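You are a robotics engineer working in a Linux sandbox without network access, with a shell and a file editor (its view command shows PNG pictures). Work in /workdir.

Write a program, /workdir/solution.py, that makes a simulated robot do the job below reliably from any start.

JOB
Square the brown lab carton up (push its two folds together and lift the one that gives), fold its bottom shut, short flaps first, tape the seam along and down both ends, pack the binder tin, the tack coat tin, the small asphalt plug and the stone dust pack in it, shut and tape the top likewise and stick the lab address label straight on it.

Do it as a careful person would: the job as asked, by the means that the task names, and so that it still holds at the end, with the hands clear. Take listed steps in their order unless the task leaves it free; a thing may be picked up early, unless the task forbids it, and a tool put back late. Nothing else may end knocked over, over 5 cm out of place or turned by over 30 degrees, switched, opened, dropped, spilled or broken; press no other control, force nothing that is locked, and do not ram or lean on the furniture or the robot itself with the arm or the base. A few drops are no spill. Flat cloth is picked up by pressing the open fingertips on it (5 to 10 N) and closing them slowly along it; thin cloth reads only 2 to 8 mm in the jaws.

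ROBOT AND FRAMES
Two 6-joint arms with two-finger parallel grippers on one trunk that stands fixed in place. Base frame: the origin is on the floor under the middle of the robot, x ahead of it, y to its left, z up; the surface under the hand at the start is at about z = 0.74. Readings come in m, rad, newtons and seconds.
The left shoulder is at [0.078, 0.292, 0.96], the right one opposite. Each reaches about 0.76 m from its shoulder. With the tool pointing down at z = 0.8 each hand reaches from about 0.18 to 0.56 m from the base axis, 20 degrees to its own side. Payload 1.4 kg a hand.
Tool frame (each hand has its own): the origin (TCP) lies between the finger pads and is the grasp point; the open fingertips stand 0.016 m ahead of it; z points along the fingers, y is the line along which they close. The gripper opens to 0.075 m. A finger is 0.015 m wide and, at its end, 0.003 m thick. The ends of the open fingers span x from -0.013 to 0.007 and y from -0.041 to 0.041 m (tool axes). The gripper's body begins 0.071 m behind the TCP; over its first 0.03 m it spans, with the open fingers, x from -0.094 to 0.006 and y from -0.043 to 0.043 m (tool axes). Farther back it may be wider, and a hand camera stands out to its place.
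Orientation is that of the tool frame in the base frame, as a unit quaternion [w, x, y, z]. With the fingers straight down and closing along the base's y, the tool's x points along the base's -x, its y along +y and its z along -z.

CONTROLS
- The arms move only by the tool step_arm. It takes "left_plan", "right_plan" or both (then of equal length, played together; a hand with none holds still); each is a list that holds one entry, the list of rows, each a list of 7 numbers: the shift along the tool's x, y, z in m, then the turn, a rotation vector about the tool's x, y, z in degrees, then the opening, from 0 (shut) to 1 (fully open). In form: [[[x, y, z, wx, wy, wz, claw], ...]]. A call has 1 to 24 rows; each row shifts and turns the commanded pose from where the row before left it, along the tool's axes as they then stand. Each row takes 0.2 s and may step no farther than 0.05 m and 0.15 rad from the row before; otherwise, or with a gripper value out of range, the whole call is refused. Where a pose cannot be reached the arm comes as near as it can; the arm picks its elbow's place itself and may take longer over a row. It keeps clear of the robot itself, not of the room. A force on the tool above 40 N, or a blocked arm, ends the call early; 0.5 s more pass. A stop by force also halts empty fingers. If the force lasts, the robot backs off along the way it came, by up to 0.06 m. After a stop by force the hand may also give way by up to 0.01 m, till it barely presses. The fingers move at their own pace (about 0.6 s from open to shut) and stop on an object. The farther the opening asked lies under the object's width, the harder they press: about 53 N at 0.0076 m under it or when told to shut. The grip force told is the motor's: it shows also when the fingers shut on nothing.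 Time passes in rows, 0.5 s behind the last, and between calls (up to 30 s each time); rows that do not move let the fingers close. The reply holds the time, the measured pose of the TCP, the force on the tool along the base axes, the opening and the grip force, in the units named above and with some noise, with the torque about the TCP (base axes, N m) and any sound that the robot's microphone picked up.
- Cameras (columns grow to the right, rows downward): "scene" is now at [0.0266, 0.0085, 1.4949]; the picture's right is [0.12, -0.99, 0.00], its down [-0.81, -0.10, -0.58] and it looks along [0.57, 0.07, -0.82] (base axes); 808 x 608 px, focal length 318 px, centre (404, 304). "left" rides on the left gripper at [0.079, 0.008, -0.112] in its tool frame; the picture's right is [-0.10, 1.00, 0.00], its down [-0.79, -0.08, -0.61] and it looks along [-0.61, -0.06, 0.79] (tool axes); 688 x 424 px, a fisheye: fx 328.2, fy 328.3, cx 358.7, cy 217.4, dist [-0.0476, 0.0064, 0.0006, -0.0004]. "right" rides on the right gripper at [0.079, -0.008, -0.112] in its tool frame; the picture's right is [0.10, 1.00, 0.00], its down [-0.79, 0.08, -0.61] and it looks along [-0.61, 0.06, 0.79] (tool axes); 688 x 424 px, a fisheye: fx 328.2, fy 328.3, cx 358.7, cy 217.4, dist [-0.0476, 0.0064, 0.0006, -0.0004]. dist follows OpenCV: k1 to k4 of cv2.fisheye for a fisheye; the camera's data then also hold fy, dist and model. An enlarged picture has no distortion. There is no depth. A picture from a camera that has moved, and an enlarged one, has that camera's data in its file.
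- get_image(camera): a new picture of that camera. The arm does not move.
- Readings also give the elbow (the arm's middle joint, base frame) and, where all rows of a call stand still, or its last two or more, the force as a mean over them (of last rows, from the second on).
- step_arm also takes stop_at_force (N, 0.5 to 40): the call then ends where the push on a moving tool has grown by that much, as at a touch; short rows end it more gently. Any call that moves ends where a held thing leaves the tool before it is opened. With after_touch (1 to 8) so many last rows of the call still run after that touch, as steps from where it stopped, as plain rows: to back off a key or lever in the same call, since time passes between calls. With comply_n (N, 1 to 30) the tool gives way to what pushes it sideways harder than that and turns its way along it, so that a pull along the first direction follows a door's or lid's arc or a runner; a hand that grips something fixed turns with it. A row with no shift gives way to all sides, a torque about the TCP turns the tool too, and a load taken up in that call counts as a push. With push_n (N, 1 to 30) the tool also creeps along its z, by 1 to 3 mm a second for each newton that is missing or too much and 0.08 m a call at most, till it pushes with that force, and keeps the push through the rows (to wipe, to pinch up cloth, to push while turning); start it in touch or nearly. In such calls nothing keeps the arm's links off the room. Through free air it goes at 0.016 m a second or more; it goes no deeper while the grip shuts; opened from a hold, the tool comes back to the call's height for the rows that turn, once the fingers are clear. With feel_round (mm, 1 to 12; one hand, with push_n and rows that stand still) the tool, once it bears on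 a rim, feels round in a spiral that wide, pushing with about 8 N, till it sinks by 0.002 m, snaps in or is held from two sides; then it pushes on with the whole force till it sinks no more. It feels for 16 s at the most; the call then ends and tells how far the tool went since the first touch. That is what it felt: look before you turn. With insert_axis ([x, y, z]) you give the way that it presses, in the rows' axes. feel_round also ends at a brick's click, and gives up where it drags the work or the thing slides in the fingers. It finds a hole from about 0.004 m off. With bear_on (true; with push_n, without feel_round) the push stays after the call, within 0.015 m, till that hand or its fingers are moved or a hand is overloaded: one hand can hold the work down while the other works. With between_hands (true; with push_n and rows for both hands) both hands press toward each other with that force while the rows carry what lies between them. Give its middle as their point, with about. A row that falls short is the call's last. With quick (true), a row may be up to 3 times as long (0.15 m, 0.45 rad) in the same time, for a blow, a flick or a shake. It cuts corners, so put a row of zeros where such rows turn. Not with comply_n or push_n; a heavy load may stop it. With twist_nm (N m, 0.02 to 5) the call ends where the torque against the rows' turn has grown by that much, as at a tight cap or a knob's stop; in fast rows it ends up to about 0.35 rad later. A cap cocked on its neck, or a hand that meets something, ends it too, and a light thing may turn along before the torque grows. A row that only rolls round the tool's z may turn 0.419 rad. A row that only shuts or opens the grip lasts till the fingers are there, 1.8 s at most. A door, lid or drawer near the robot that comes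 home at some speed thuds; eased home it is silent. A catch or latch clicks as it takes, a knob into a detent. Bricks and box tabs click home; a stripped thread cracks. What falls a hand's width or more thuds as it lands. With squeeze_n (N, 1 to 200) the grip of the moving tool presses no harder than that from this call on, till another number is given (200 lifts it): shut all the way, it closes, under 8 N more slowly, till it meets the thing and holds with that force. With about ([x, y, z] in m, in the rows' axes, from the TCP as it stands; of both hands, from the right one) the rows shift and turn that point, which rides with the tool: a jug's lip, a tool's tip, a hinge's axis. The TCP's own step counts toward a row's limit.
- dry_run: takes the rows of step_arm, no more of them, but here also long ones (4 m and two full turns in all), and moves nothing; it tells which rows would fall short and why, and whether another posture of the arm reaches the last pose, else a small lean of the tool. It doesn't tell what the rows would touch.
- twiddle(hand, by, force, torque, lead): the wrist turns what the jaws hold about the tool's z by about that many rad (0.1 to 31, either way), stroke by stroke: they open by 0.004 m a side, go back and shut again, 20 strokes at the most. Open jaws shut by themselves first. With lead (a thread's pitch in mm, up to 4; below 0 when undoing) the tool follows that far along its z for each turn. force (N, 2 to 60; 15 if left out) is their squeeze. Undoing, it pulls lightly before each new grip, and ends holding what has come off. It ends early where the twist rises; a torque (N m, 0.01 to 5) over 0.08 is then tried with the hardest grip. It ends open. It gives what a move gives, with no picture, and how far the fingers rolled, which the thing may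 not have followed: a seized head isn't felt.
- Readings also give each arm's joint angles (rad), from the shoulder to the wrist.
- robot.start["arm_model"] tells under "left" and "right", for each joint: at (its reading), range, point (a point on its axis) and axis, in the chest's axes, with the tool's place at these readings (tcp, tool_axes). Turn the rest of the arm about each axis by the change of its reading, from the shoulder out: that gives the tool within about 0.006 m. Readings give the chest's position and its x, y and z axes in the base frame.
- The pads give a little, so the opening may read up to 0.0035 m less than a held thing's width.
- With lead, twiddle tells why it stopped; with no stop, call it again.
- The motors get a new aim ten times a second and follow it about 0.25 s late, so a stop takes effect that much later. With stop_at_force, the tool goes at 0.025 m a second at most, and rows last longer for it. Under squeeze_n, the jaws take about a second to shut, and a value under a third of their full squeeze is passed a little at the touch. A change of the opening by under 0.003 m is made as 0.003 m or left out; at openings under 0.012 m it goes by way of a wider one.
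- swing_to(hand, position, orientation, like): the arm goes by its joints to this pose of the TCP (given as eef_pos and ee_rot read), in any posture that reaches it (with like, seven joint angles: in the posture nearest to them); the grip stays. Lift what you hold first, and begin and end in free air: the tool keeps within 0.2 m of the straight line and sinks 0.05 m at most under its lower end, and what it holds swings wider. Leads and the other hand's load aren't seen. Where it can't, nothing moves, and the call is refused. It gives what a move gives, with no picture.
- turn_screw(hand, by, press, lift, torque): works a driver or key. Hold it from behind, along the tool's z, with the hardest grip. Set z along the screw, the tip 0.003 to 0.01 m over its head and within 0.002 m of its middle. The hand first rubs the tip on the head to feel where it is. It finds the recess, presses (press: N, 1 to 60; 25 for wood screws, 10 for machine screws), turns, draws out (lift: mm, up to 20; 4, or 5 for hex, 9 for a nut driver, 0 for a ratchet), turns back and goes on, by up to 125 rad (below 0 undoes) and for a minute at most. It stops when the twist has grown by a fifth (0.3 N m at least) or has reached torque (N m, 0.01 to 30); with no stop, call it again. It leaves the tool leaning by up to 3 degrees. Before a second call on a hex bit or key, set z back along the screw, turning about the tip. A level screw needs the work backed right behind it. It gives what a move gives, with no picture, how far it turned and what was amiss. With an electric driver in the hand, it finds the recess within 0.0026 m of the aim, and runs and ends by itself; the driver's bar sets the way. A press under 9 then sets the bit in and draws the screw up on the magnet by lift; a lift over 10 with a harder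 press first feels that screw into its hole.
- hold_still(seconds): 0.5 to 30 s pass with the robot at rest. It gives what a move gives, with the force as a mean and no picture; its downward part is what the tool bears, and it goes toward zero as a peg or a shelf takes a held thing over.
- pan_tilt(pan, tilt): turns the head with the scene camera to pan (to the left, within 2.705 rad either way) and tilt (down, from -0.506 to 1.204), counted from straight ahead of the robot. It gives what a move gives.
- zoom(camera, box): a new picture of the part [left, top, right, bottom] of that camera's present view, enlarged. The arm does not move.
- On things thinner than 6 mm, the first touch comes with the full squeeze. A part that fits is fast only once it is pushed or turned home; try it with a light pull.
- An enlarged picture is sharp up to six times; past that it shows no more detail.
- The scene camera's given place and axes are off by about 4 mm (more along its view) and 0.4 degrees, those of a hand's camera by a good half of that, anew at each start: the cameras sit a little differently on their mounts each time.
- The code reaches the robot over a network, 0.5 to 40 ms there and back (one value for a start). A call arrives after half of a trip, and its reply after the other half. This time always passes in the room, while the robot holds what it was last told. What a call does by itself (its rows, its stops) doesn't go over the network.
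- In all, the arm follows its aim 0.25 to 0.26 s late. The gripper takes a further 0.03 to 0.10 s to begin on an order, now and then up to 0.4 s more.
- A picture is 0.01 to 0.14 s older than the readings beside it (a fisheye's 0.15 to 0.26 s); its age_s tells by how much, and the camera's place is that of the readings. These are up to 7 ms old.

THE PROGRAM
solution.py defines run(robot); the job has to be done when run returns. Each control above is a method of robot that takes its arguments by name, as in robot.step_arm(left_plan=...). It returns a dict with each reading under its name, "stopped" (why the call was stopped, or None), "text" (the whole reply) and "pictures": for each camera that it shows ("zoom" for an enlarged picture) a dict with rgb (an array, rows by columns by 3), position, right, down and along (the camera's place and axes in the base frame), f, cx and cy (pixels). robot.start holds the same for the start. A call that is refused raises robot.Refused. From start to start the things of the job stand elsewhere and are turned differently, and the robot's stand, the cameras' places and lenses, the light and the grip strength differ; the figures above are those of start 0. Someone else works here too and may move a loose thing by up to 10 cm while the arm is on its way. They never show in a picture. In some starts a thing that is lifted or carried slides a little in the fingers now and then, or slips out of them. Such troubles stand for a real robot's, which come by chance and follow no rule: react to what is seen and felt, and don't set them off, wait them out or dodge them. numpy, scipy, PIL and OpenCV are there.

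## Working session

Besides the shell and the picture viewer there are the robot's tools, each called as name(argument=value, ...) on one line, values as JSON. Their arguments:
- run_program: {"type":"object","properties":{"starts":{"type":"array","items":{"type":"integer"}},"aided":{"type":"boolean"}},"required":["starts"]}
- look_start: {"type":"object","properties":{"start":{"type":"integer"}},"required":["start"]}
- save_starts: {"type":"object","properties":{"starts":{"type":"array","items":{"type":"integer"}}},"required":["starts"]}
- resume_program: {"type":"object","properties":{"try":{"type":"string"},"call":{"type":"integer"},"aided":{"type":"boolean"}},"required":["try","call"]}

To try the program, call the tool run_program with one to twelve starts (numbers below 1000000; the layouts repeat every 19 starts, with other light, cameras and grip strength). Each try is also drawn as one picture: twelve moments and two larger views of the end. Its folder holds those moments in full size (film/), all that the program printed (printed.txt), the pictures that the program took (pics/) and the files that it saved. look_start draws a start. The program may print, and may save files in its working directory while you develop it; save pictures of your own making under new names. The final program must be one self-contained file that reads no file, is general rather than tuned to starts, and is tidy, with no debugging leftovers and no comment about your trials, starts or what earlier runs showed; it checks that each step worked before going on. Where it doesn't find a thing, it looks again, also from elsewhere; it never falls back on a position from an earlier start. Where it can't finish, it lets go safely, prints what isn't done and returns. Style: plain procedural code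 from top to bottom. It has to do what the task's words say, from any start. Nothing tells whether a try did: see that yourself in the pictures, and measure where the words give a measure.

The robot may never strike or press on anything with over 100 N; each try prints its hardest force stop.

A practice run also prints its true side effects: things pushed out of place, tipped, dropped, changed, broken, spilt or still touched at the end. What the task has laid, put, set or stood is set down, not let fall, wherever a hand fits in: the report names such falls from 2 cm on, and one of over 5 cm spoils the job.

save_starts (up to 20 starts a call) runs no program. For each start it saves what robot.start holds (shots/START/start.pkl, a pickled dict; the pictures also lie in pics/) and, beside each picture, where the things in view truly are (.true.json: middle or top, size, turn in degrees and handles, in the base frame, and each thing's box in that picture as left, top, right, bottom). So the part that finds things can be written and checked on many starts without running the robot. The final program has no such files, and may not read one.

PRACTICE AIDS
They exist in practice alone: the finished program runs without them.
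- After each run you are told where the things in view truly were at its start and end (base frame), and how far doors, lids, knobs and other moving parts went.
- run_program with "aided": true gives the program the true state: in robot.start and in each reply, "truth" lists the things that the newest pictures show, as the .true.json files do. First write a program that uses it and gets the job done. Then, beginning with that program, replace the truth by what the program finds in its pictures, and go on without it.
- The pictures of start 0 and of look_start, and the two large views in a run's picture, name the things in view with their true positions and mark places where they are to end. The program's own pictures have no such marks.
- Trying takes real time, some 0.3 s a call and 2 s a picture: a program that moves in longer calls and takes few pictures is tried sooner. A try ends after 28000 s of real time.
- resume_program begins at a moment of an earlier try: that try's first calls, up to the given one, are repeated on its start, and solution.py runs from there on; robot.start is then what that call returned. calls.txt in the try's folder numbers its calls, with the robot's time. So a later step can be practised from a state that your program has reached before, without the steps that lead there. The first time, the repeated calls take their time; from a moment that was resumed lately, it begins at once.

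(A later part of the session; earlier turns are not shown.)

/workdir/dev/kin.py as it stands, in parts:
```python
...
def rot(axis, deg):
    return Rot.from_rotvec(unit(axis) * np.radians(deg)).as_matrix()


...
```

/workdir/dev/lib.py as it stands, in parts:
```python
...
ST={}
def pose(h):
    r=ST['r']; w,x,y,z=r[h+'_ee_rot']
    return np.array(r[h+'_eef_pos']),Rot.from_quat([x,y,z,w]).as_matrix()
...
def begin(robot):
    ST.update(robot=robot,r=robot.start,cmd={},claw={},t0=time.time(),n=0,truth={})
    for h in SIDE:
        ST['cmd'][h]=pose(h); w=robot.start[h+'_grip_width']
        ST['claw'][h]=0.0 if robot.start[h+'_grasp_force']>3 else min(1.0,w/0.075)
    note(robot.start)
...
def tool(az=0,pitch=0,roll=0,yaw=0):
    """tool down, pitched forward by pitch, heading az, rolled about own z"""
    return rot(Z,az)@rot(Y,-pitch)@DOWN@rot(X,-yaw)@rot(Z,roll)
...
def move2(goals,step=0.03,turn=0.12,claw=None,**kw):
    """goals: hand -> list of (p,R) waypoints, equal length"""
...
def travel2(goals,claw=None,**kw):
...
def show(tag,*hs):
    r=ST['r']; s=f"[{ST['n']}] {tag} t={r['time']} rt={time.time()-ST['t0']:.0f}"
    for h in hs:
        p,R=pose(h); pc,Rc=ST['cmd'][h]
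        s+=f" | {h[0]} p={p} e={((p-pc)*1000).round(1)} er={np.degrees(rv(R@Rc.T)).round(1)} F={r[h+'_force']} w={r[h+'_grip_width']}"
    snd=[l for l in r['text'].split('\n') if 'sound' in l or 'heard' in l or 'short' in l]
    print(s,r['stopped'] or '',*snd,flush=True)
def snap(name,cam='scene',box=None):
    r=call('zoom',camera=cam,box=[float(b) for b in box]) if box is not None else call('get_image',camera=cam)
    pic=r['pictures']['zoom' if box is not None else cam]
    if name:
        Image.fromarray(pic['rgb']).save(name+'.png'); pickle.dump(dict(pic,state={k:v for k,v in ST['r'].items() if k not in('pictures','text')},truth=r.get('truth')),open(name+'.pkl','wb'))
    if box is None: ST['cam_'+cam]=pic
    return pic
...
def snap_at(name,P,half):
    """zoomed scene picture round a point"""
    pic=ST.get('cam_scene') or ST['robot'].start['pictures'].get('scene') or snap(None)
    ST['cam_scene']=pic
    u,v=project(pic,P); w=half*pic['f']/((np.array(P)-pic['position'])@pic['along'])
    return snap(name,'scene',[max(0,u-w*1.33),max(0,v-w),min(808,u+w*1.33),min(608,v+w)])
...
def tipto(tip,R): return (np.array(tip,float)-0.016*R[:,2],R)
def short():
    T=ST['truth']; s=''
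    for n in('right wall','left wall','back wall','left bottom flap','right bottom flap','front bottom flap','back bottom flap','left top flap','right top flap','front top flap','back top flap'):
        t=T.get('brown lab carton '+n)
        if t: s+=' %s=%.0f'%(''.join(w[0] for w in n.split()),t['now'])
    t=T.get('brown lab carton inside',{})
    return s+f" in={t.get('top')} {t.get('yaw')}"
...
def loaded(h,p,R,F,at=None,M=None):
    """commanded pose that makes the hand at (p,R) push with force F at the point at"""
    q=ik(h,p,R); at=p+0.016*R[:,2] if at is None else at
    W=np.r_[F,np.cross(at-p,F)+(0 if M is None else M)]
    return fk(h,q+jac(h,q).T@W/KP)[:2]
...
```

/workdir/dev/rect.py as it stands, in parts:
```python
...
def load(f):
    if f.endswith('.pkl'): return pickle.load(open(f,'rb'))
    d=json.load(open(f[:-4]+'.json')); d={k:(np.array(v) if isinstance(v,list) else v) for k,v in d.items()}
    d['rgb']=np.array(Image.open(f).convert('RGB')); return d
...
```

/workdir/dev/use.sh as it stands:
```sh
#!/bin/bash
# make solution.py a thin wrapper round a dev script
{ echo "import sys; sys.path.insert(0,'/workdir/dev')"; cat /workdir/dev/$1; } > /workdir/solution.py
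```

run_program(starts=[8], aided=true)

```text
start 8: the program ran to its end; ended at 12 s after 9 calls; force stops 2, the hardest at 40 N; side effects: lc carton back is still touched; lc label feed is still touched; picture: runs/011_start8/film.png
truly, at the start (base frame, m): brown lab carton middle [0.309, 0.019, 0.742], turned -68.0 degrees; binder tin middle [0.521, 0.065, 0.758], turned 112.0 degrees; brown lab carton inside top [0.268, 0.002, 0.828], turned -68.0 degrees; tack coat tin middle [0.735, -0.369, 0.758], turned -139.0 degrees; small asphalt plug middle [0.556, -0.046, 0.759], turned 47.0 degrees; stone dust pack middle [0.498, 0.401, 0.757], turned -98.0 degrees; lab address label middle [0.254, 0.316, 0.815], turned -107.0 degrees; label feeder middle [0.279, 0.309, 0.777], turned -107.0 degrees; brown lab carton left top flap middle [0.377, 0.09, 0.749], turned to 0.0 degrees (shut 90.0, open 0.0); brown lab carton left wall middle [0.294, 0.056, 0.749], turned to 2.0 degrees (shut 90.0, open 0.0); brown lab carton front top flap middle [0.396, 0.054, 0.742], turned to 0.0 degrees (shut 90.0, open 0.0); brown lab carton front bottom flap middle [0.222, -0.016, 0.742], turned to 0.0 degrees (shut 90.0, open 0.0); brown lab carton back bottom flap middle [0.286, -0.174, 0.752], turned to 0.0 degrees (shut 90.0, open 0.0); brown lab carton left bottom flap middle [0.211, 0.023, 0.749], turned to 0.0 degrees (shut 90.0, open 0.0); brown lab carton back wall middle [0.373, -0.138, 0.752], turned to 178.0 degrees (shut 90.0, open 0.0); brown lab carton back top flap middle [0.46, -0.103, 0.752], turned to 0.0 degrees (shut 90.0, open 0.0)
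truly, at the end (base frame, m): brown lab carton middle [0.319, 0.062, 0.743], turned -68.0 degrees; binder tin middle [0.521, 0.065, 0.758], turned 112.0 degrees; brown lab carton inside top [0.278, 0.045, 0.83], turned -68.0 degrees; tack coat tin middle [0.735, -0.369, 0.758], turned -139.0 degrees; small asphalt plug middle [0.556, -0.046, 0.759], turned 47.0 degrees; stone dust pack middle [0.498, 0.401, 0.757], turned -98.0 degrees; lab address label middle [0.254, 0.316, 0.815], turned -107.0 degrees; brown lab carton right wall middle [0.398, -0.133, 0.744], turned to 2.0 degrees (shut 90.0, open 0.0); brown lab carton left wall middle [0.304, 0.099, 0.75], turned to 2.0 degrees (shut 90.0, open 0.0); label feeder middle [0.279, 0.309, 0.777], turned -107.0 degrees; brown lab carton right bottom flap middle [0.314, -0.166, 0.744], turned to 0.0 degrees (shut 90.0, open 0.0); brown lab carton back wall middle [0.383, -0.095, 0.751], turned to 178.0 degrees (shut 90.0, open 0.0); red tape gun middle [0.42, -0.355, 0.769], turned 2.0 degrees; brown lab carton left top flap middle [0.387, 0.133, 0.75], turned to 0.0 degrees (shut 90.0, open 0.0); brown lab carton left bottom flap middle [0.221, 0.066, 0.75], turned to 0.0 degrees (shut 90.0, open 0.0); brown lab carton back top flap middle [0.47, -0.06, 0.751], turned to 0.0 degrees (shut 90.0, open 0.0)
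truly, parts that move: brown lab carton left top flap turns from 90 (shut) to 0 (open) degrees: 0 at the start, 0 to 0 on the way, 0 at the end; brown lab carton left wall turns from 90 (shut) to 0 (open) degrees: 2 at the start, 2 to 2 on the way, 2 at the end; brown lab carton front top flap turns from 90 (shut) to 0 (open) degrees: 0 at the start, 0 to 0 on the way, 0 at the end; brown lab carton front bottom flap turns from 90 (shut) to 0 (open) degrees: 0 at the start, 0 to 0.1 on the way, 0.1 at the end; brown lab carton back bottom flap turns from 90 (shut) to 0 (open) degrees: 0 at the start, 0 to 0 on the way, 0 at the end; brown lab carton left bottom flap turns from 90 (shut) to 0 (open) degrees: 0 at the start, 0 to 0 on the way, 0 at the end; brown lab carton back wall turns from 90 (shut) to 0 (open) degrees: 178 at the start, 178 to 178 on the way, 178 at the end; brown lab carton back top flap turns from 90 (shut) to 0 (open) degrees: 0 at the start, 0 to 0 on the way, 0 at the end
moved [0.01  0.043 0.   ] [ 0.0091  0.0576 -0.    ] -68.0
[7] down t=10.2 rt=16 | l p=[0.2692 0.1905 0.7801] e=[0. 0. 0.] er=[0. 0. 0.] F=[1.1, -1.0, 0.8] w=0.0 | r p=[ 0.4364 -0.2272  0.7776] e=[0. 0. 0.] er=[0. 0. 0.] F=[3.6, -0.7, -2.2] w=0.0 stopped in row 8 (left hand): the force on the tool passed its limit at 40 N (the readings are from after the stop); the commanded pose is now the measured one
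[8] F2 t=12.0 rt=19 | l p=[0.2681 0.19   0.7764] e=[0. 0. 0.] er=[0. 0. 0.] F=[-0.9, 0.0, 1.9] w=0.0 | r p=[ 0.4312 -0.2161  0.7664] e=[0. 0. 0.] er=[0. 0. 0.] F=[-1.4, 0.1, 0.4] w=0.0 stopped in row 5 (left hand): the force on the tool passed its limit at 40 N (the readings are from after the stop); the commanded pose is now the measured one
 lw=2 bw=178 lbf=0 fbf=0 bbf=0 ltf=0 ftf=0 btf=0 in=[0.278, 0.045, 0.83] -68.0 2.0
```

```bash
cd /workdir/dev; cat >> lib.py <<'EOF'
def _quad(a,b,c,d,n=5,m=4):
    s=np.linspace(0,1,n)[:,None,None]; t=np.linspace(0,1,m)[None,:,None]
    a,b,c,d=map(np.array,(a,b,c,d))
    return ((1-s)*((1-t)*a+t*b)+s*((1-t)*c+t*d)).reshape(-1,3)
def _box(x,y,z,n=0.015):
    g=[np.linspace(a,b,max(2,int(round(abs(b-a)/n))+1)) for a,b in(x,y,z)]
    return np.stack(np.meshgrid(*g),-1).reshape(-1,3)
def hand_points(w=0.0):
    P=[]
    for s in(1,-1):
        for t0,t1 in((0,0),(0.003,0.026)):
            P.append(_quad([-0.008,s*(w/2+t0),0.016],[0.007,s*(w/2+t0),0.016],[-0.06,s*(w/2+t1),-0.042],[0.016,s*(w/2+t1),-0.042],8,5))
        P.append(_box((-0.092,0.018),(s*w/2,s*(w/2+0.028)),(-0.062,-0.046)))
    P.append(_box((-0.096,0.02),(-0.045,0.045),(-0.08,-0.056))); P.append(_box((-0.096,-0.08),(-0.058,0),(-0.06,-0.046)))
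    P.append(_box((-0.08,-0.01),(-0.035,0.035),(-0.135,-0.08),0.02)); P.append(_box((-0.1,-0.08),(-0.035,0.035),(-0.105,-0.08),0.02))
    P.append(_box((0.07,0.1),(-0.02,0.02),(-0.135,-0.105))); P.append(_box((0,0.07),(-0.005,0.005),(-0.125,-0.115)))
    P.append(_box((-0.085,0.0),(-0.042,0.042),(-0.2,-0.135),0.03))
    return np.vstack(P)
def box_dist(P,c,R,half):
    d=np.abs((P-c)@R)-half
    return np.linalg.norm(np.maximum(d,0),axis=-1)+np.minimum(d.max(-1),0)
def cyl_dist(P,c,r,top):
    d=np.stack([np.linalg.norm(P[...,:2]-np.array(c)[:2],axis=-1)-r,P[...,2]-top],-1)
    return np.linalg.norm(np.maximum(d,0),axis=-1)+np.minimum(d.max(-1),0)
def gaps(p,R,w=0.0,T=None):
    T=T or ST['truth']; P=p+hand_points(w)@R.T; o={}
    t=T.get('label feeder')
    if t: o['feeder']=box_dist(P,np.array(t['centre']),rot(Z,t['yaw']),np.array(t['size'])/2).min()
    t=T.get('lab address label')
    if t: o['label']=box_dist(P,np.array(t['centre']),rot(Z,t['yaw']),np.array([0.038,0.057,0.001])).min()
    t=T.get('red tape gun')
    if t:
        G=rot(Z,t['yaw']); c=np.array(t['centre'])
        o['gun']=min(cyl_dist(P,c+G@[0.036,0.009,0],0.054,0.798).min(),cyl_dist(P,c+G@[0.142,-0.05,0],0.025,0.798).min(),box_dist(P,c+G@[-0.092,-0.018,0],G,np.array([0.062,0.011,0.018])).min())
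    for n in('binder tin','tack coat tin','small asphalt plug','stone dust pack'):
        if n in T: o['items']=min(o.get('items',1),cyl_dist(P,T[n]['centre'],0.045 if 'pack' in n else 0.028,0.778).min())
    return {k:round(float(v),3) for k,v in o.items()}
def carton_frame():
    t=ST['truth']['brown lab carton inside']; yaw=t['yaw']; a=np.radians(yaw); u=np.array([np.cos(a),np.sin(a),0]); v=np.cross(Z,u)
    return np.array([*t['top'][:2],0.74])+0.0445*v,u,v,yaw
EOF
cat > /tmp/b.py <<'EOF'
import sys; sys.path.insert(0,'/workdir/dev')
from lib import *
import json
def truth(s):
    T={}
    for c in('scene','left','right'):
        for t in json.load(open(f'/workdir/shots/{s}/pics/000_{c}.true.json'))['things']: T.setdefault(t['name'],t)
    return T
if __name__=='__main__':
  for s in range(19):
    ST['truth']=truth(s); c,u,v,yaw=carton_frame(); o=[]
    for R in (tool(yaw+90),tool(yaw+90-90)):
        o.append([gaps(*tipto(c-0.135*u+dv*v,R))['feeder'] for dv in(-0.04,0,0.04)])
    if 'red tape gun' in ST['truth']:
      for R in (tool(yaw+90),tool(yaw+90+90)):
        o.append([gaps(*tipto(c+0.303*u+dv*v,R))['gun'] for dv in(-0.04,0,0.04)])
    print(s,o)
EOF
python3 /tmp/b.py
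```

```text
0 [[-0.002, -0.002, 0.011], [0.008, 0.006, 0.019], [0.0, -0.008, -0.008], [0.019, 0.003, -0.003]]
1 [[0.005, 0.005, 0.005], [0.03, 0.03, 0.03], [0.004, 0.004, 0.007], [0.027, 0.017, 0.016]]
2 [[0.005, 0.005, 0.005], [0.03, 0.03, 0.03], [0.004, 0.004, 0.007], [0.027, 0.017, 0.016]]
3 [[-0.002, -0.002, -0.002], [0.009, 0.009, 0.01], [0.004, 0.011, 0.01], [0.024, 0.02, 0.02]]
4 [[0.005, 0.005, 0.005], [0.03, 0.03, 0.03]]
5 [[0.005, 0.005, 0.005], [0.03, 0.03, 0.03], [0.004, 0.004, 0.007], [0.027, 0.017, 0.016]]
6 [[0.054, 0.037, 0.031], [0.061, 0.05, 0.047], [0.0, 0.034, 0.063], [-0.003, 0.017, 0.05]]
7 [[0.023, -0.002, -0.005], [0.078, 0.042, 0.02], [0.0, 0.0, 0.004], [0.007, 0.007, 0.009]]
8 [[0.034, 0.018, 0.017], [0.061, 0.048, 0.042]]
9 [[0.005, 0.005, 0.005], [0.03, 0.03, 0.03], [0.004, 0.004, 0.007], [0.027, 0.017, 0.016]]
10 [[-0.012, -0.012, -0.012], [-0.005, -0.004, -0.002], [0.01, 0.025, 0.025], [0.051, 0.048, 0.048]]
11 [[0.011, 0.038, 0.059], [0.036, 0.039, 0.06], [0.044, 0.006, 0.002], [0.092, 0.058, 0.023]]
12 [[0.019, -0.002, -0.008], [0.071, 0.032, 0.009], [0.004, 0.015, 0.015], [0.036, 0.033, 0.033]]
13 [[-0.012, -0.012, -0.012], [0.025, -0.002, -0.009]]
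14 [[0.014, 0.009, 0.007], [0.046, 0.041, 0.035], [0.004, -0.001, -0.007], [0.036, 0.015, 0.001]]
15 [[0.071, 0.065, 0.065], [0.055, 0.052, 0.049]]
16 [[0.005, 0.005, 0.005], [0.03, 0.03, 0.03], [0.004, 0.004, 0.007], [0.027, 0.017, 0.016]]
17 [[0.02, -0.001, 0.002], [0.071, 0.043, 0.023]]
18 [[0.005, 0.005, 0.005], [0.03, 0.03, 0.03], [0.004, 0.004, 0.007], [0.027, 0.017, 0.016]]
```

```bash
cd /workdir/dev; cat > e5.py <<'EOF'
from lib import *
def run(robot):
    begin(robot)
    c,u,v,yaw=carton_frame()
    R0=tool(yaw+90)
    travel2({'left':[tipto(c-0.08*u+[0,0,0.1],R0)],'right':[tipto(c+0.22*u+[0,0,0.1],R0)]},claw=0)
    move2({'left':[tipto(c-0.08*u+[0,0,0.0],R0)],'right':[tipto(c+0.22*u+[0,0,0.004],R0)]},step=0.015)
    d=-0.04*u
    move2({'left':[tipto(c-0.08*u+d+[0,0,0.0],R0)],'right':[tipto(c+0.22*u+d+[0,0,0.004],R0)]},step=0.008)
    move2({'left':[tipto(c-0.08*u+d+[0,0,0.05],R0)],'right':[tipto(c+0.22*u+d+[0,0,0.05],R0)]})
    snap(None); c,u,v,yaw=carton_frame()
    Lf=c-0.127*u; H=c+0.125*u+[0,0,0.003]
    RL=lambda l: rot(v,-l)@tool(yaw+90,0); RR=lambda l: rot(v,l)@tool(yaw+90,0)
    g=[gaps(*tipto(Lf-0.012*u,RL(8))),gaps(*tipto(H+0.18*u,RR(20)))]; print(g)
    if min(min(x.values()) for x in g)<0: return
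    travel2({'left':[tipto(Lf-0.012*u+[0,0,0.1],RL(8))],'right':[tipto(H+0.18*u+[0,0,0.1],RR(20))]},claw=0)
    move2({'left':[tipto(Lf-0.012*u+[0,0,-0.006],RL(8))],'right':[tipto(H+0.18*u+[0,0,-0.007],RR(20))]},step=0.015); show('down','left','right')
    for k,F in enumerate([2,10,18,24,30,36]):
        move2({'left':[loaded('left',*tipto(Lf-0.003*u,RL(8)),F*u-4*Z)],'right':[loaded('right',*tipto(H+0.174*u+[0,0,0.0],RR(20)),-F*u)]},step=0.008)
        show('F%d'%F,'left','right'); snap_at(f'b{k}',c+0.085*u,0.25); print(short(),ST['truth']['brown lab carton left wall']['now'])
        if ST['truth']['brown lab carton left wall']['now']>8 or ST['r']['stopped'] or np.linalg.norm(pose('left')[0]-ST['cmd']['left'][0])<0.002*F-0.005: break
EOF
./use.sh e5.py
```

```text
(no output)
```

run_program(starts=[15], aided=true)

```text
start 15: the program ran to its end; ended at 6 s after 5 calls; force stops 0; side effects: none; picture: runs/012_start15/film.png
truly, at the start (base frame, m): brown lab carton middle [0.371, 0.133, 0.742], turned -97.0 degrees; binder tin middle [0.568, 0.136, 0.758], turned -117.0 degrees; brown lab carton inside top [0.327, 0.138, 0.828], turned -97.0 degrees; tack coat tin middle [0.683, -0.219, 0.758], turned -133.0 degrees; small asphalt plug middle [0.639, -0.422, 0.759], turned 140.0 degrees; stone dust pack middle [0.604, 0.483, 0.757], turned 136.0 degrees; lab address label middle [0.438, 0.444, 0.815], turned -106.0 degrees; brown lab carton back bottom flap middle [0.258, -0.025, 0.752], turned to 0.0 degrees (shut 90.0, open 0.0); brown lab carton back wall middle [0.351, -0.036, 0.752], turned to 178.0 degrees (shut 90.0, open 0.0); label feeder middle [0.463, 0.437, 0.777], turned -106.0 degrees; brown lab carton left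 wall middle [0.376, 0.173, 0.749], turned to 2.0 degrees (shut 90.0, open 0.0); brown lab carton left bottom flap middle [0.286, 0.183, 0.749], turned to 0.0 degrees (shut 90.0, open 0.0); brown lab carton back top flap middle [0.444, -0.047, 0.752], turned to 0.0 degrees (shut 90.0, open 0.0); brown lab carton left top flap middle [0.465, 0.162, 0.749], turned to 0.0 degrees (shut 90.0, open 0.0); brown lab carton front bottom flap middle [0.278, 0.144, 0.742], turned to 0.0 degrees (shut 90.0, open 0.0); brown lab carton front top flap middle [0.464, 0.122, 0.742], turned to 0.0 degrees (shut 90.0, open 0.0)
truly, at the end (base frame, m): brown lab carton middle [0.374, 0.159, 0.742], turned -97.0 degrees; binder tin middle [0.568, 0.136, 0.758], turned -117.0 degrees; brown lab carton inside top [0.33, 0.165, 0.828], turned -97.0 degrees; tack coat tin middle [0.683, -0.219, 0.758], turned -133.0 degrees; small asphalt plug middle [0.639, -0.422, 0.759], turned 140.0 degrees; stone dust pack middle [0.604, 0.483, 0.757], turned 136.0 degrees; lab address label middle [0.438, 0.444, 0.815], turned -106.0 degrees; brown lab carton left wall middle [0.379, 0.199, 0.749], turned to 2.0 degrees (shut 90.0, open 0.0); brown lab carton back wall middle [0.353, -0.009, 0.752], turned to 178.0 degrees (shut 90.0, open 0.0); brown lab carton back top flap middle [0.447, -0.021, 0.752], turned to 0.0 degrees (shut 90.0, open 0.0); brown lab carton left bottom flap middle [0.29, 0.21, 0.749], turned to 0.0 degrees (shut 90.0, open 0.0); brown lab carton left top flap middle [0.468, 0.188, 0.749], turned to 0.0 degrees (shut 90.0, open 0.0); brown lab carton back bottom flap middle [0.26, 0.002, 0.752], turned to 0.0 degrees (shut 90.0, open 0.0); brown lab carton front bottom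 flap middle [0.281, 0.171, 0.742], turned to 0.0 degrees (shut 90.0, open 0.0); brown lab carton front top flap middle [0.467, 0.148, 0.742], turned to 0.0 degrees (shut 90.0, open 0.0); red tape gun middle [0.37, -0.275, 0.769], turned 10.0 degrees
truly, parts that move: brown lab carton back bottom flap turns from 90 (shut) to 0 (open) degrees: 0 at the start, 0 to 0 on the way, 0 at the end; brown lab carton back wall turns from 90 (shut) to 0 (open) degrees: 178 at the start, 178 to 178 on the way, 178 at the end; brown lab carton left wall turns from 90 (shut) to 0 (open) degrees: 2 at the start, 2 to 2 on the way, 2 at the end; brown lab carton left bottom flap turns from 90 (shut) to 0 (open) degrees: 0 at the start, 0 to 0 on the way, 0 at the end; brown lab carton back top flap turns from 90 (shut) to 0 (open) degrees: 0 at the start, 0 to 0 on the way, 0 at the end; brown lab carton left top flap turns from 90 (shut) to 0 (open) degrees: 0 at the start, 0 to 0 on the way, 0 at the end; brown lab carton front bottom flap turns from 90 (shut) to 0 (open) degrees: 0 at the start, 0 to 0 on the way, 0 at the end; brown lab carton front top flap turns from 90 (shut) to 0 (open) degrees: 0 at the start, 0 to 0 on the way, 0 at the end
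[{'feeder': 0.023, 'label': 0.048, 'gun': 0.449, 'items': 0.111}, {'feeder': 0.505, 'label': 0.531, 'gun': -0.017, 'items': 0.229}]
```

```bash
cd /workdir/dev; python3 - <<'EOF'
s=open('e5.py').read()
a=s.index("    c,u,v,yaw=carton_frame()\n    R0"); b=s.index("    snap(None); c,u")
s=s[:a]+"    ST['claw']={'left':0,'right':0}\n"+s[b:]
s=s.replace('RR(20)','RR(7)')
open('e5.py','w').write(s)
EOF
./use.sh e5.py
```

```text
(no output)
```

resume_program(try="012_start15", call=4, aided=true)

```text
start 15: the program ran to its end; ended at 6 s after 1 calls; force stops 0; side effects: none; picture: runs/013_start15/film.png
truly, at the start (base frame, m): brown lab carton middle [0.371, 0.133, 0.742], turned -97.0 degrees; binder tin middle [0.568, 0.136, 0.758], turned -117.0 degrees; brown lab carton inside top [0.327, 0.138, 0.828], turned -97.0 degrees; tack coat tin middle [0.683, -0.219, 0.758], turned -133.0 degrees; small asphalt plug middle [0.639, -0.422, 0.759], turned 140.0 degrees; stone dust pack middle [0.604, 0.483, 0.757], turned 136.0 degrees; lab address label middle [0.438, 0.444, 0.815], turned -106.0 degrees; brown lab carton back bottom flap middle [0.258, -0.025, 0.752], turned to 0.0 degrees (shut 90.0, open 0.0); brown lab carton back wall middle [0.351, -0.036, 0.752], turned to 178.0 degrees (shut 90.0, open 0.0); label feeder middle [0.463, 0.437, 0.777], turned -106.0 degrees; brown lab carton left wall middle [0.376, 0.173, 0.749], turned to 2.0 degrees (shut 90.0, open 0.0); brown lab carton left bottom flap middle [0.286, 0.183, 0.749], turned to 0.0 degrees (shut 90.0, open 0.0); brown lab carton back top flap middle [0.444, -0.047, 0.752], turned to 0.0 degrees (shut 90.0, open 0.0); brown lab carton left top flap middle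 [0.465, 0.162, 0.749], turned to 0.0 degrees (shut 90.0, open 0.0); brown lab carton front bottom flap middle [0.278, 0.144, 0.742], turned to 0.0 degrees (shut 90.0, open 0.0); brown lab carton front top flap middle [0.464, 0.122, 0.742], turned to 0.0 degrees (shut 90.0, open 0.0)
truly, at the end (base frame, m): brown lab carton middle [0.374, 0.159, 0.742], turned -97.0 degrees; binder tin middle [0.568, 0.136, 0.758], turned -117.0 degrees; brown lab carton inside top [0.33, 0.165, 0.828], turned -97.0 degrees; tack coat tin middle [0.683, -0.219, 0.758], turned -133.0 degrees; small asphalt plug middle [0.639, -0.422, 0.759], turned 140.0 degrees; stone dust pack middle [0.604, 0.483, 0.757], turned 136.0 degrees; lab address label middle [0.438, 0.444, 0.815], turned -106.0 degrees; brown lab carton left wall middle [0.379, 0.199, 0.749], turned to 2.0 degrees (shut 90.0, open 0.0); brown lab carton back wall middle [0.353, -0.009, 0.752], turned to 178.0 degrees (shut 90.0, open 0.0); brown lab carton back top flap middle [0.447, -0.021, 0.752], turned to 0.0 degrees (shut 90.0, open 0.0); brown lab carton left bottom flap middle [0.29, 0.21, 0.749], turned to 0.0 degrees (shut 90.0, open 0.0); brown lab carton left top flap middle [0.468, 0.188, 0.749], turned to 0.0 degrees (shut 90.0, open 0.0); brown lab carton back bottom flap middle [0.26, 0.002, 0.752], turned to 0.0 degrees (shut 90.0, open 0.0); brown lab carton front bottom flap middle [0.281, 0.171, 0.742], turned to 0.0 degrees (shut 90.0, open 0.0); brown lab carton front top flap middle [0.467, 0.148, 0.742], turned to 0.0 degrees (shut 90.0, open 0.0); red tape gun middle [0.37, -0.275, 0.769], turned 10.0 degrees
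truly, parts that move: brown lab carton back bottom flap turns from 90 (shut) to 0 (open) degrees: 0 at the start, 0 to 0 on the way, 0 at the end; brown lab carton back wall turns from 90 (shut) to 0 (open) degrees: 178 at the start, 178 to 178 on the way, 178 at the end; brown lab carton left wall turns from 90 (shut) to 0 (open) degrees: 2 at the start, 2 to 2 on the way, 2 at the end; brown lab carton left bottom flap turns from 90 (shut) to 0 (open) degrees: 0 at the start, 0 to 0 on the way, 0 at the end; brown lab carton back top flap turns from 90 (shut) to 0 (open) degrees: 0 at the start, 0 to 0 on the way, 0 at the end; brown lab carton left top flap turns from 90 (shut) to 0 (open) degrees: 0 at the start, 0 to 0 on the way, 0 at the end; brown lab carton front bottom flap turns from 90 (shut) to 0 (open) degrees: 0 at the start, 0 to 0 on the way, 0 at the end; brown lab carton front top flap turns from 90 (shut) to 0 (open) degrees: 0 at the start, 0 to 0 on the way, 0 at the end
[{'label': 0.048, 'gun': 0.449, 'items': 0.111}, {'label': 0.513, 'gun': -0.001, 'items': 0.23}]
```

```bash
cd /workdir/dev; sed -i 's/RR(7)/RR(5)/g; s/for x in g)<0:/for x in g)<-0.003:/; s/Lf=c-0.127\*u; H=c+0.125\*u+\[0,0,0.003\]/Lf=c-0.127*u-0.02*v; H=c+0.125*u+[0,0,0.003]-0.02*v/' e5.py; ./use.sh e5.py
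```

```text
(no output)
```

resume_program(try="012_start15", call=4, aided=true)

```text
start 15: the program ran to its end; ended at 17 s after 11 calls; force stops 0; side effects: lc carton is still touched; lc carton left is still touched; picture: runs/014_start15/film.png
truly, at the start (base frame, m): brown lab carton middle [0.371, 0.133, 0.742], turned -97.0 degrees; binder tin middle [0.568, 0.136, 0.758], turned -117.0 degrees; brown lab carton inside top [0.327, 0.138, 0.828], turned -97.0 degrees; tack coat tin middle [0.683, -0.219, 0.758], turned -133.0 degrees; small asphalt plug middle [0.639, -0.422, 0.759], turned 140.0 degrees; stone dust pack middle [0.604, 0.483, 0.757], turned 136.0 degrees; lab address label middle [0.438, 0.444, 0.815], turned -106.0 degrees; brown lab carton back bottom flap middle [0.258, -0.025, 0.752], turned to 0.0 degrees (shut 90.0, open 0.0); brown lab carton back wall middle [0.351, -0.036, 0.752], turned to 178.0 degrees (shut 90.0, open 0.0); label feeder middle [0.463, 0.437, 0.777], turned -106.0 degrees; brown lab carton left wall middle [0.376, 0.173, 0.749], turned to 2.0 degrees (shut 90.0, open 0.0); brown lab carton left bottom flap middle [0.286, 0.183, 0.749], turned to 0.0 degrees (shut 90.0, open 0.0); brown lab carton back top flap middle [0.444, -0.047, 0.752], turned to 0.0 degrees (shut 90.0, open 0.0); brown lab carton left top flap middle [0.465, 0.162, 0.749], turned to 0.0 degrees (shut 90.0, open 0.0); brown lab carton front bottom flap middle [0.278, 0.144, 0.742], turned to 0.0 degrees (shut 90.0, open 0.0); brown lab carton front top flap middle [0.464, 0.122, 0.742], turned to 0.0 degrees (shut 90.0, open 0.0)
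truly, at the end (base frame, m): brown lab carton middle [0.375, 0.162, 0.742], turned -97.0 degrees; binder tin middle [0.568, 0.136, 0.758], turned -117.0 degrees; brown lab carton inside top [0.331, 0.167, 0.828], turned -97.0 degrees; tack coat tin middle [0.683, -0.219, 0.758], turned -133.0 degrees; small asphalt plug middle [0.639, -0.422, 0.759], turned 140.0 degrees; stone dust pack middle [0.604, 0.483, 0.757], turned 136.0 degrees; lab address label middle [0.438, 0.444, 0.815], turned -106.0 degrees; brown lab carton right wall middle [0.351, -0.047, 0.745], turned to 2.0 degrees (shut 90.0, open 0.0); brown lab carton left wall middle [0.38, 0.202, 0.749], turned to 2.0 degrees (shut 90.0, open 0.0); brown lab carton left bottom flap middle [0.291, 0.212, 0.749], turned to 0.0 degrees (shut 90.0, open 0.0); brown lab carton right bottom flap middle [0.261, -0.036, 0.745], turned to -0.0 degrees (shut 90.0, open 0.0); brown lab carton back wall middle [0.355, -0.007, 0.752], turned to 178.0 degrees (shut 90.0, open 0.0); red tape gun middle [0.37, -0.275, 0.769], turned 10.0 degrees; brown lab carton left top flap middle [0.469, 0.191, 0.749], turned to 0.0 degrees (shut 90.0, open 0.0); brown lab carton back bottom flap middle [0.262, 0.004, 0.752], turned to 0.0 degrees (shut 90.0, open 0.0); brown lab carton front bottom flap middle [0.282, 0.173, 0.742], turned to 0.0 degrees (shut 90.0, open 0.0)
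truly, parts that move: brown lab carton back bottom flap turns from 90 (shut) to 0 (open) degrees: 0 at the start, 0 to 0 on the way, 0 at the end; brown lab carton back wall turns from 90 (shut) to 0 (open) degrees: 178 at the start, 178 to 178 on the way, 178 at the end; brown lab carton left wall turns from 90 (shut) to 0 (open) degrees: 2 at the start, 2 to 2 on the way, 2 at the end; brown lab carton left bottom flap turns from 90 (shut) to 0 (open) degrees: 0 at the start, 0 to 0 on the way, 0 at the end; brown lab carton back top flap turns from 90 (shut) to 0 (open) degrees: 0 at the start, 0 to 0 on the way, 0 at the end; brown lab carton left top flap turns from 90 (shut) to 0 (open) degrees: 0 at the start, 0 to 0 on the way, 0 at the end; brown lab carton front bottom flap turns from 90 (shut) to 0 (open) degrees: 0 at the start, 0 to 0 on the way, 0 at the end; brown lab carton front top flap turns from 90 (shut) to 0 (open) degrees: 0 at the start, 0 to 0 on the way, 0 at the end
[{'label': 0.048, 'gun': 0.449, 'items': 0.125}, {'label': 0.51, 'gun': 0.002, 'items': 0.25}]
[3] down t=9.2 rt=4 | l p=[0.3777 0.3063 0.7555] e=[6.2 4.1 5.7] er=[ 1.2 -0.7 -0.5] F=[-4.9, -0.5, 2.2] w=0.0 | r p=[ 0.3189 -0.1384  0.7568] e=[1.9 3.7 4.9] er=[ 0.4 -0.3 -0.2] F=[-1.5, -0.8, 5.1] w=0.0 
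[4] F2 t=10.3 rt=6 | l p=[0.3757 0.297  0.7553] e=[ 9.  11.2  4.9] er=[ 1.8 -1.5 -0.5] F=[0.2, 3.1, 2.1] w=0.0 | r p=[ 0.3205 -0.1259  0.7602] e=[-2.8 -0.3 -1.1] er=[-0.1  0.6 -0.1] F=[-3.7, -3.0, -0.9] w=0.0 
 lw=2 bw=178 lbf=0 fbf=0 bbf=0 ltf=0 ftf=0 btf=0 in=[0.33, 0.165, 0.828] -97.0 2.0
[6] F10 t=12.6 rt=11 | l p=[0.3727 0.2886 0.7559] e=[17.4 37.   0.3] er=[ 8.2 -3.7 -0.7] F=[3.8, 7.7, 1.9] w=0.0 | r p=[ 0.3261 -0.1175  0.7642] e=[-17.4 -33.8 -11.5] er=[-8.3  3.4 -0.6] F=[-3.0, -9.0, -1.0] w=0.0 
 lw=2 bw=178 lbf=0 fbf=0 bbf=0 ltf=0 ftf=0 btf=0 in=[0.331, 0.167, 0.829] -97.0 2.0
[8] F18 t=14.8 rt=15 | l p=[0.3716 0.2863 0.7558] e=[28.4 67.1 -9. ] er=[15.8 -6.7 -1.6] F=[2.3, 15.2, 0.6] w=0.0 | r p=[ 0.3289 -0.1159  0.7653] e=[-30.6 -72.6 -32.1] er=[-17.9   6.3  -2.1] F=[-5.2, -17.1, -0.1] w=0.0 
 lw=2 bw=178 lbf=0 fbf=0 bbf=0 ltf=0 ftf=0 btf=0 in=[0.331, 0.168, 0.829] -97.0 2.0
[10] F24 t=17.2 rt=18 | l p=[0.3752 0.2994 0.7555] e=[0. 0. 0.] er=[0. 0. 0.] F=[0.6, 3.1, 1.0] w=0.0 | r p=[ 0.3243 -0.129   0.7616] e=[0. 0. 0.] er=[0. 0. 0.] F=[1.5, -1.0, -0.3] w=0.0 stopped in row 5 (right hand): the arm was blocked (hand on something outside); the commanded pose is now the measured one
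 lw=2 bw=178 lbf=0 fbf=0 bbf=0 ltf=0 ftf=0 btf=0 in=[0.331, 0.167, 0.828] -97.0 2.0
```

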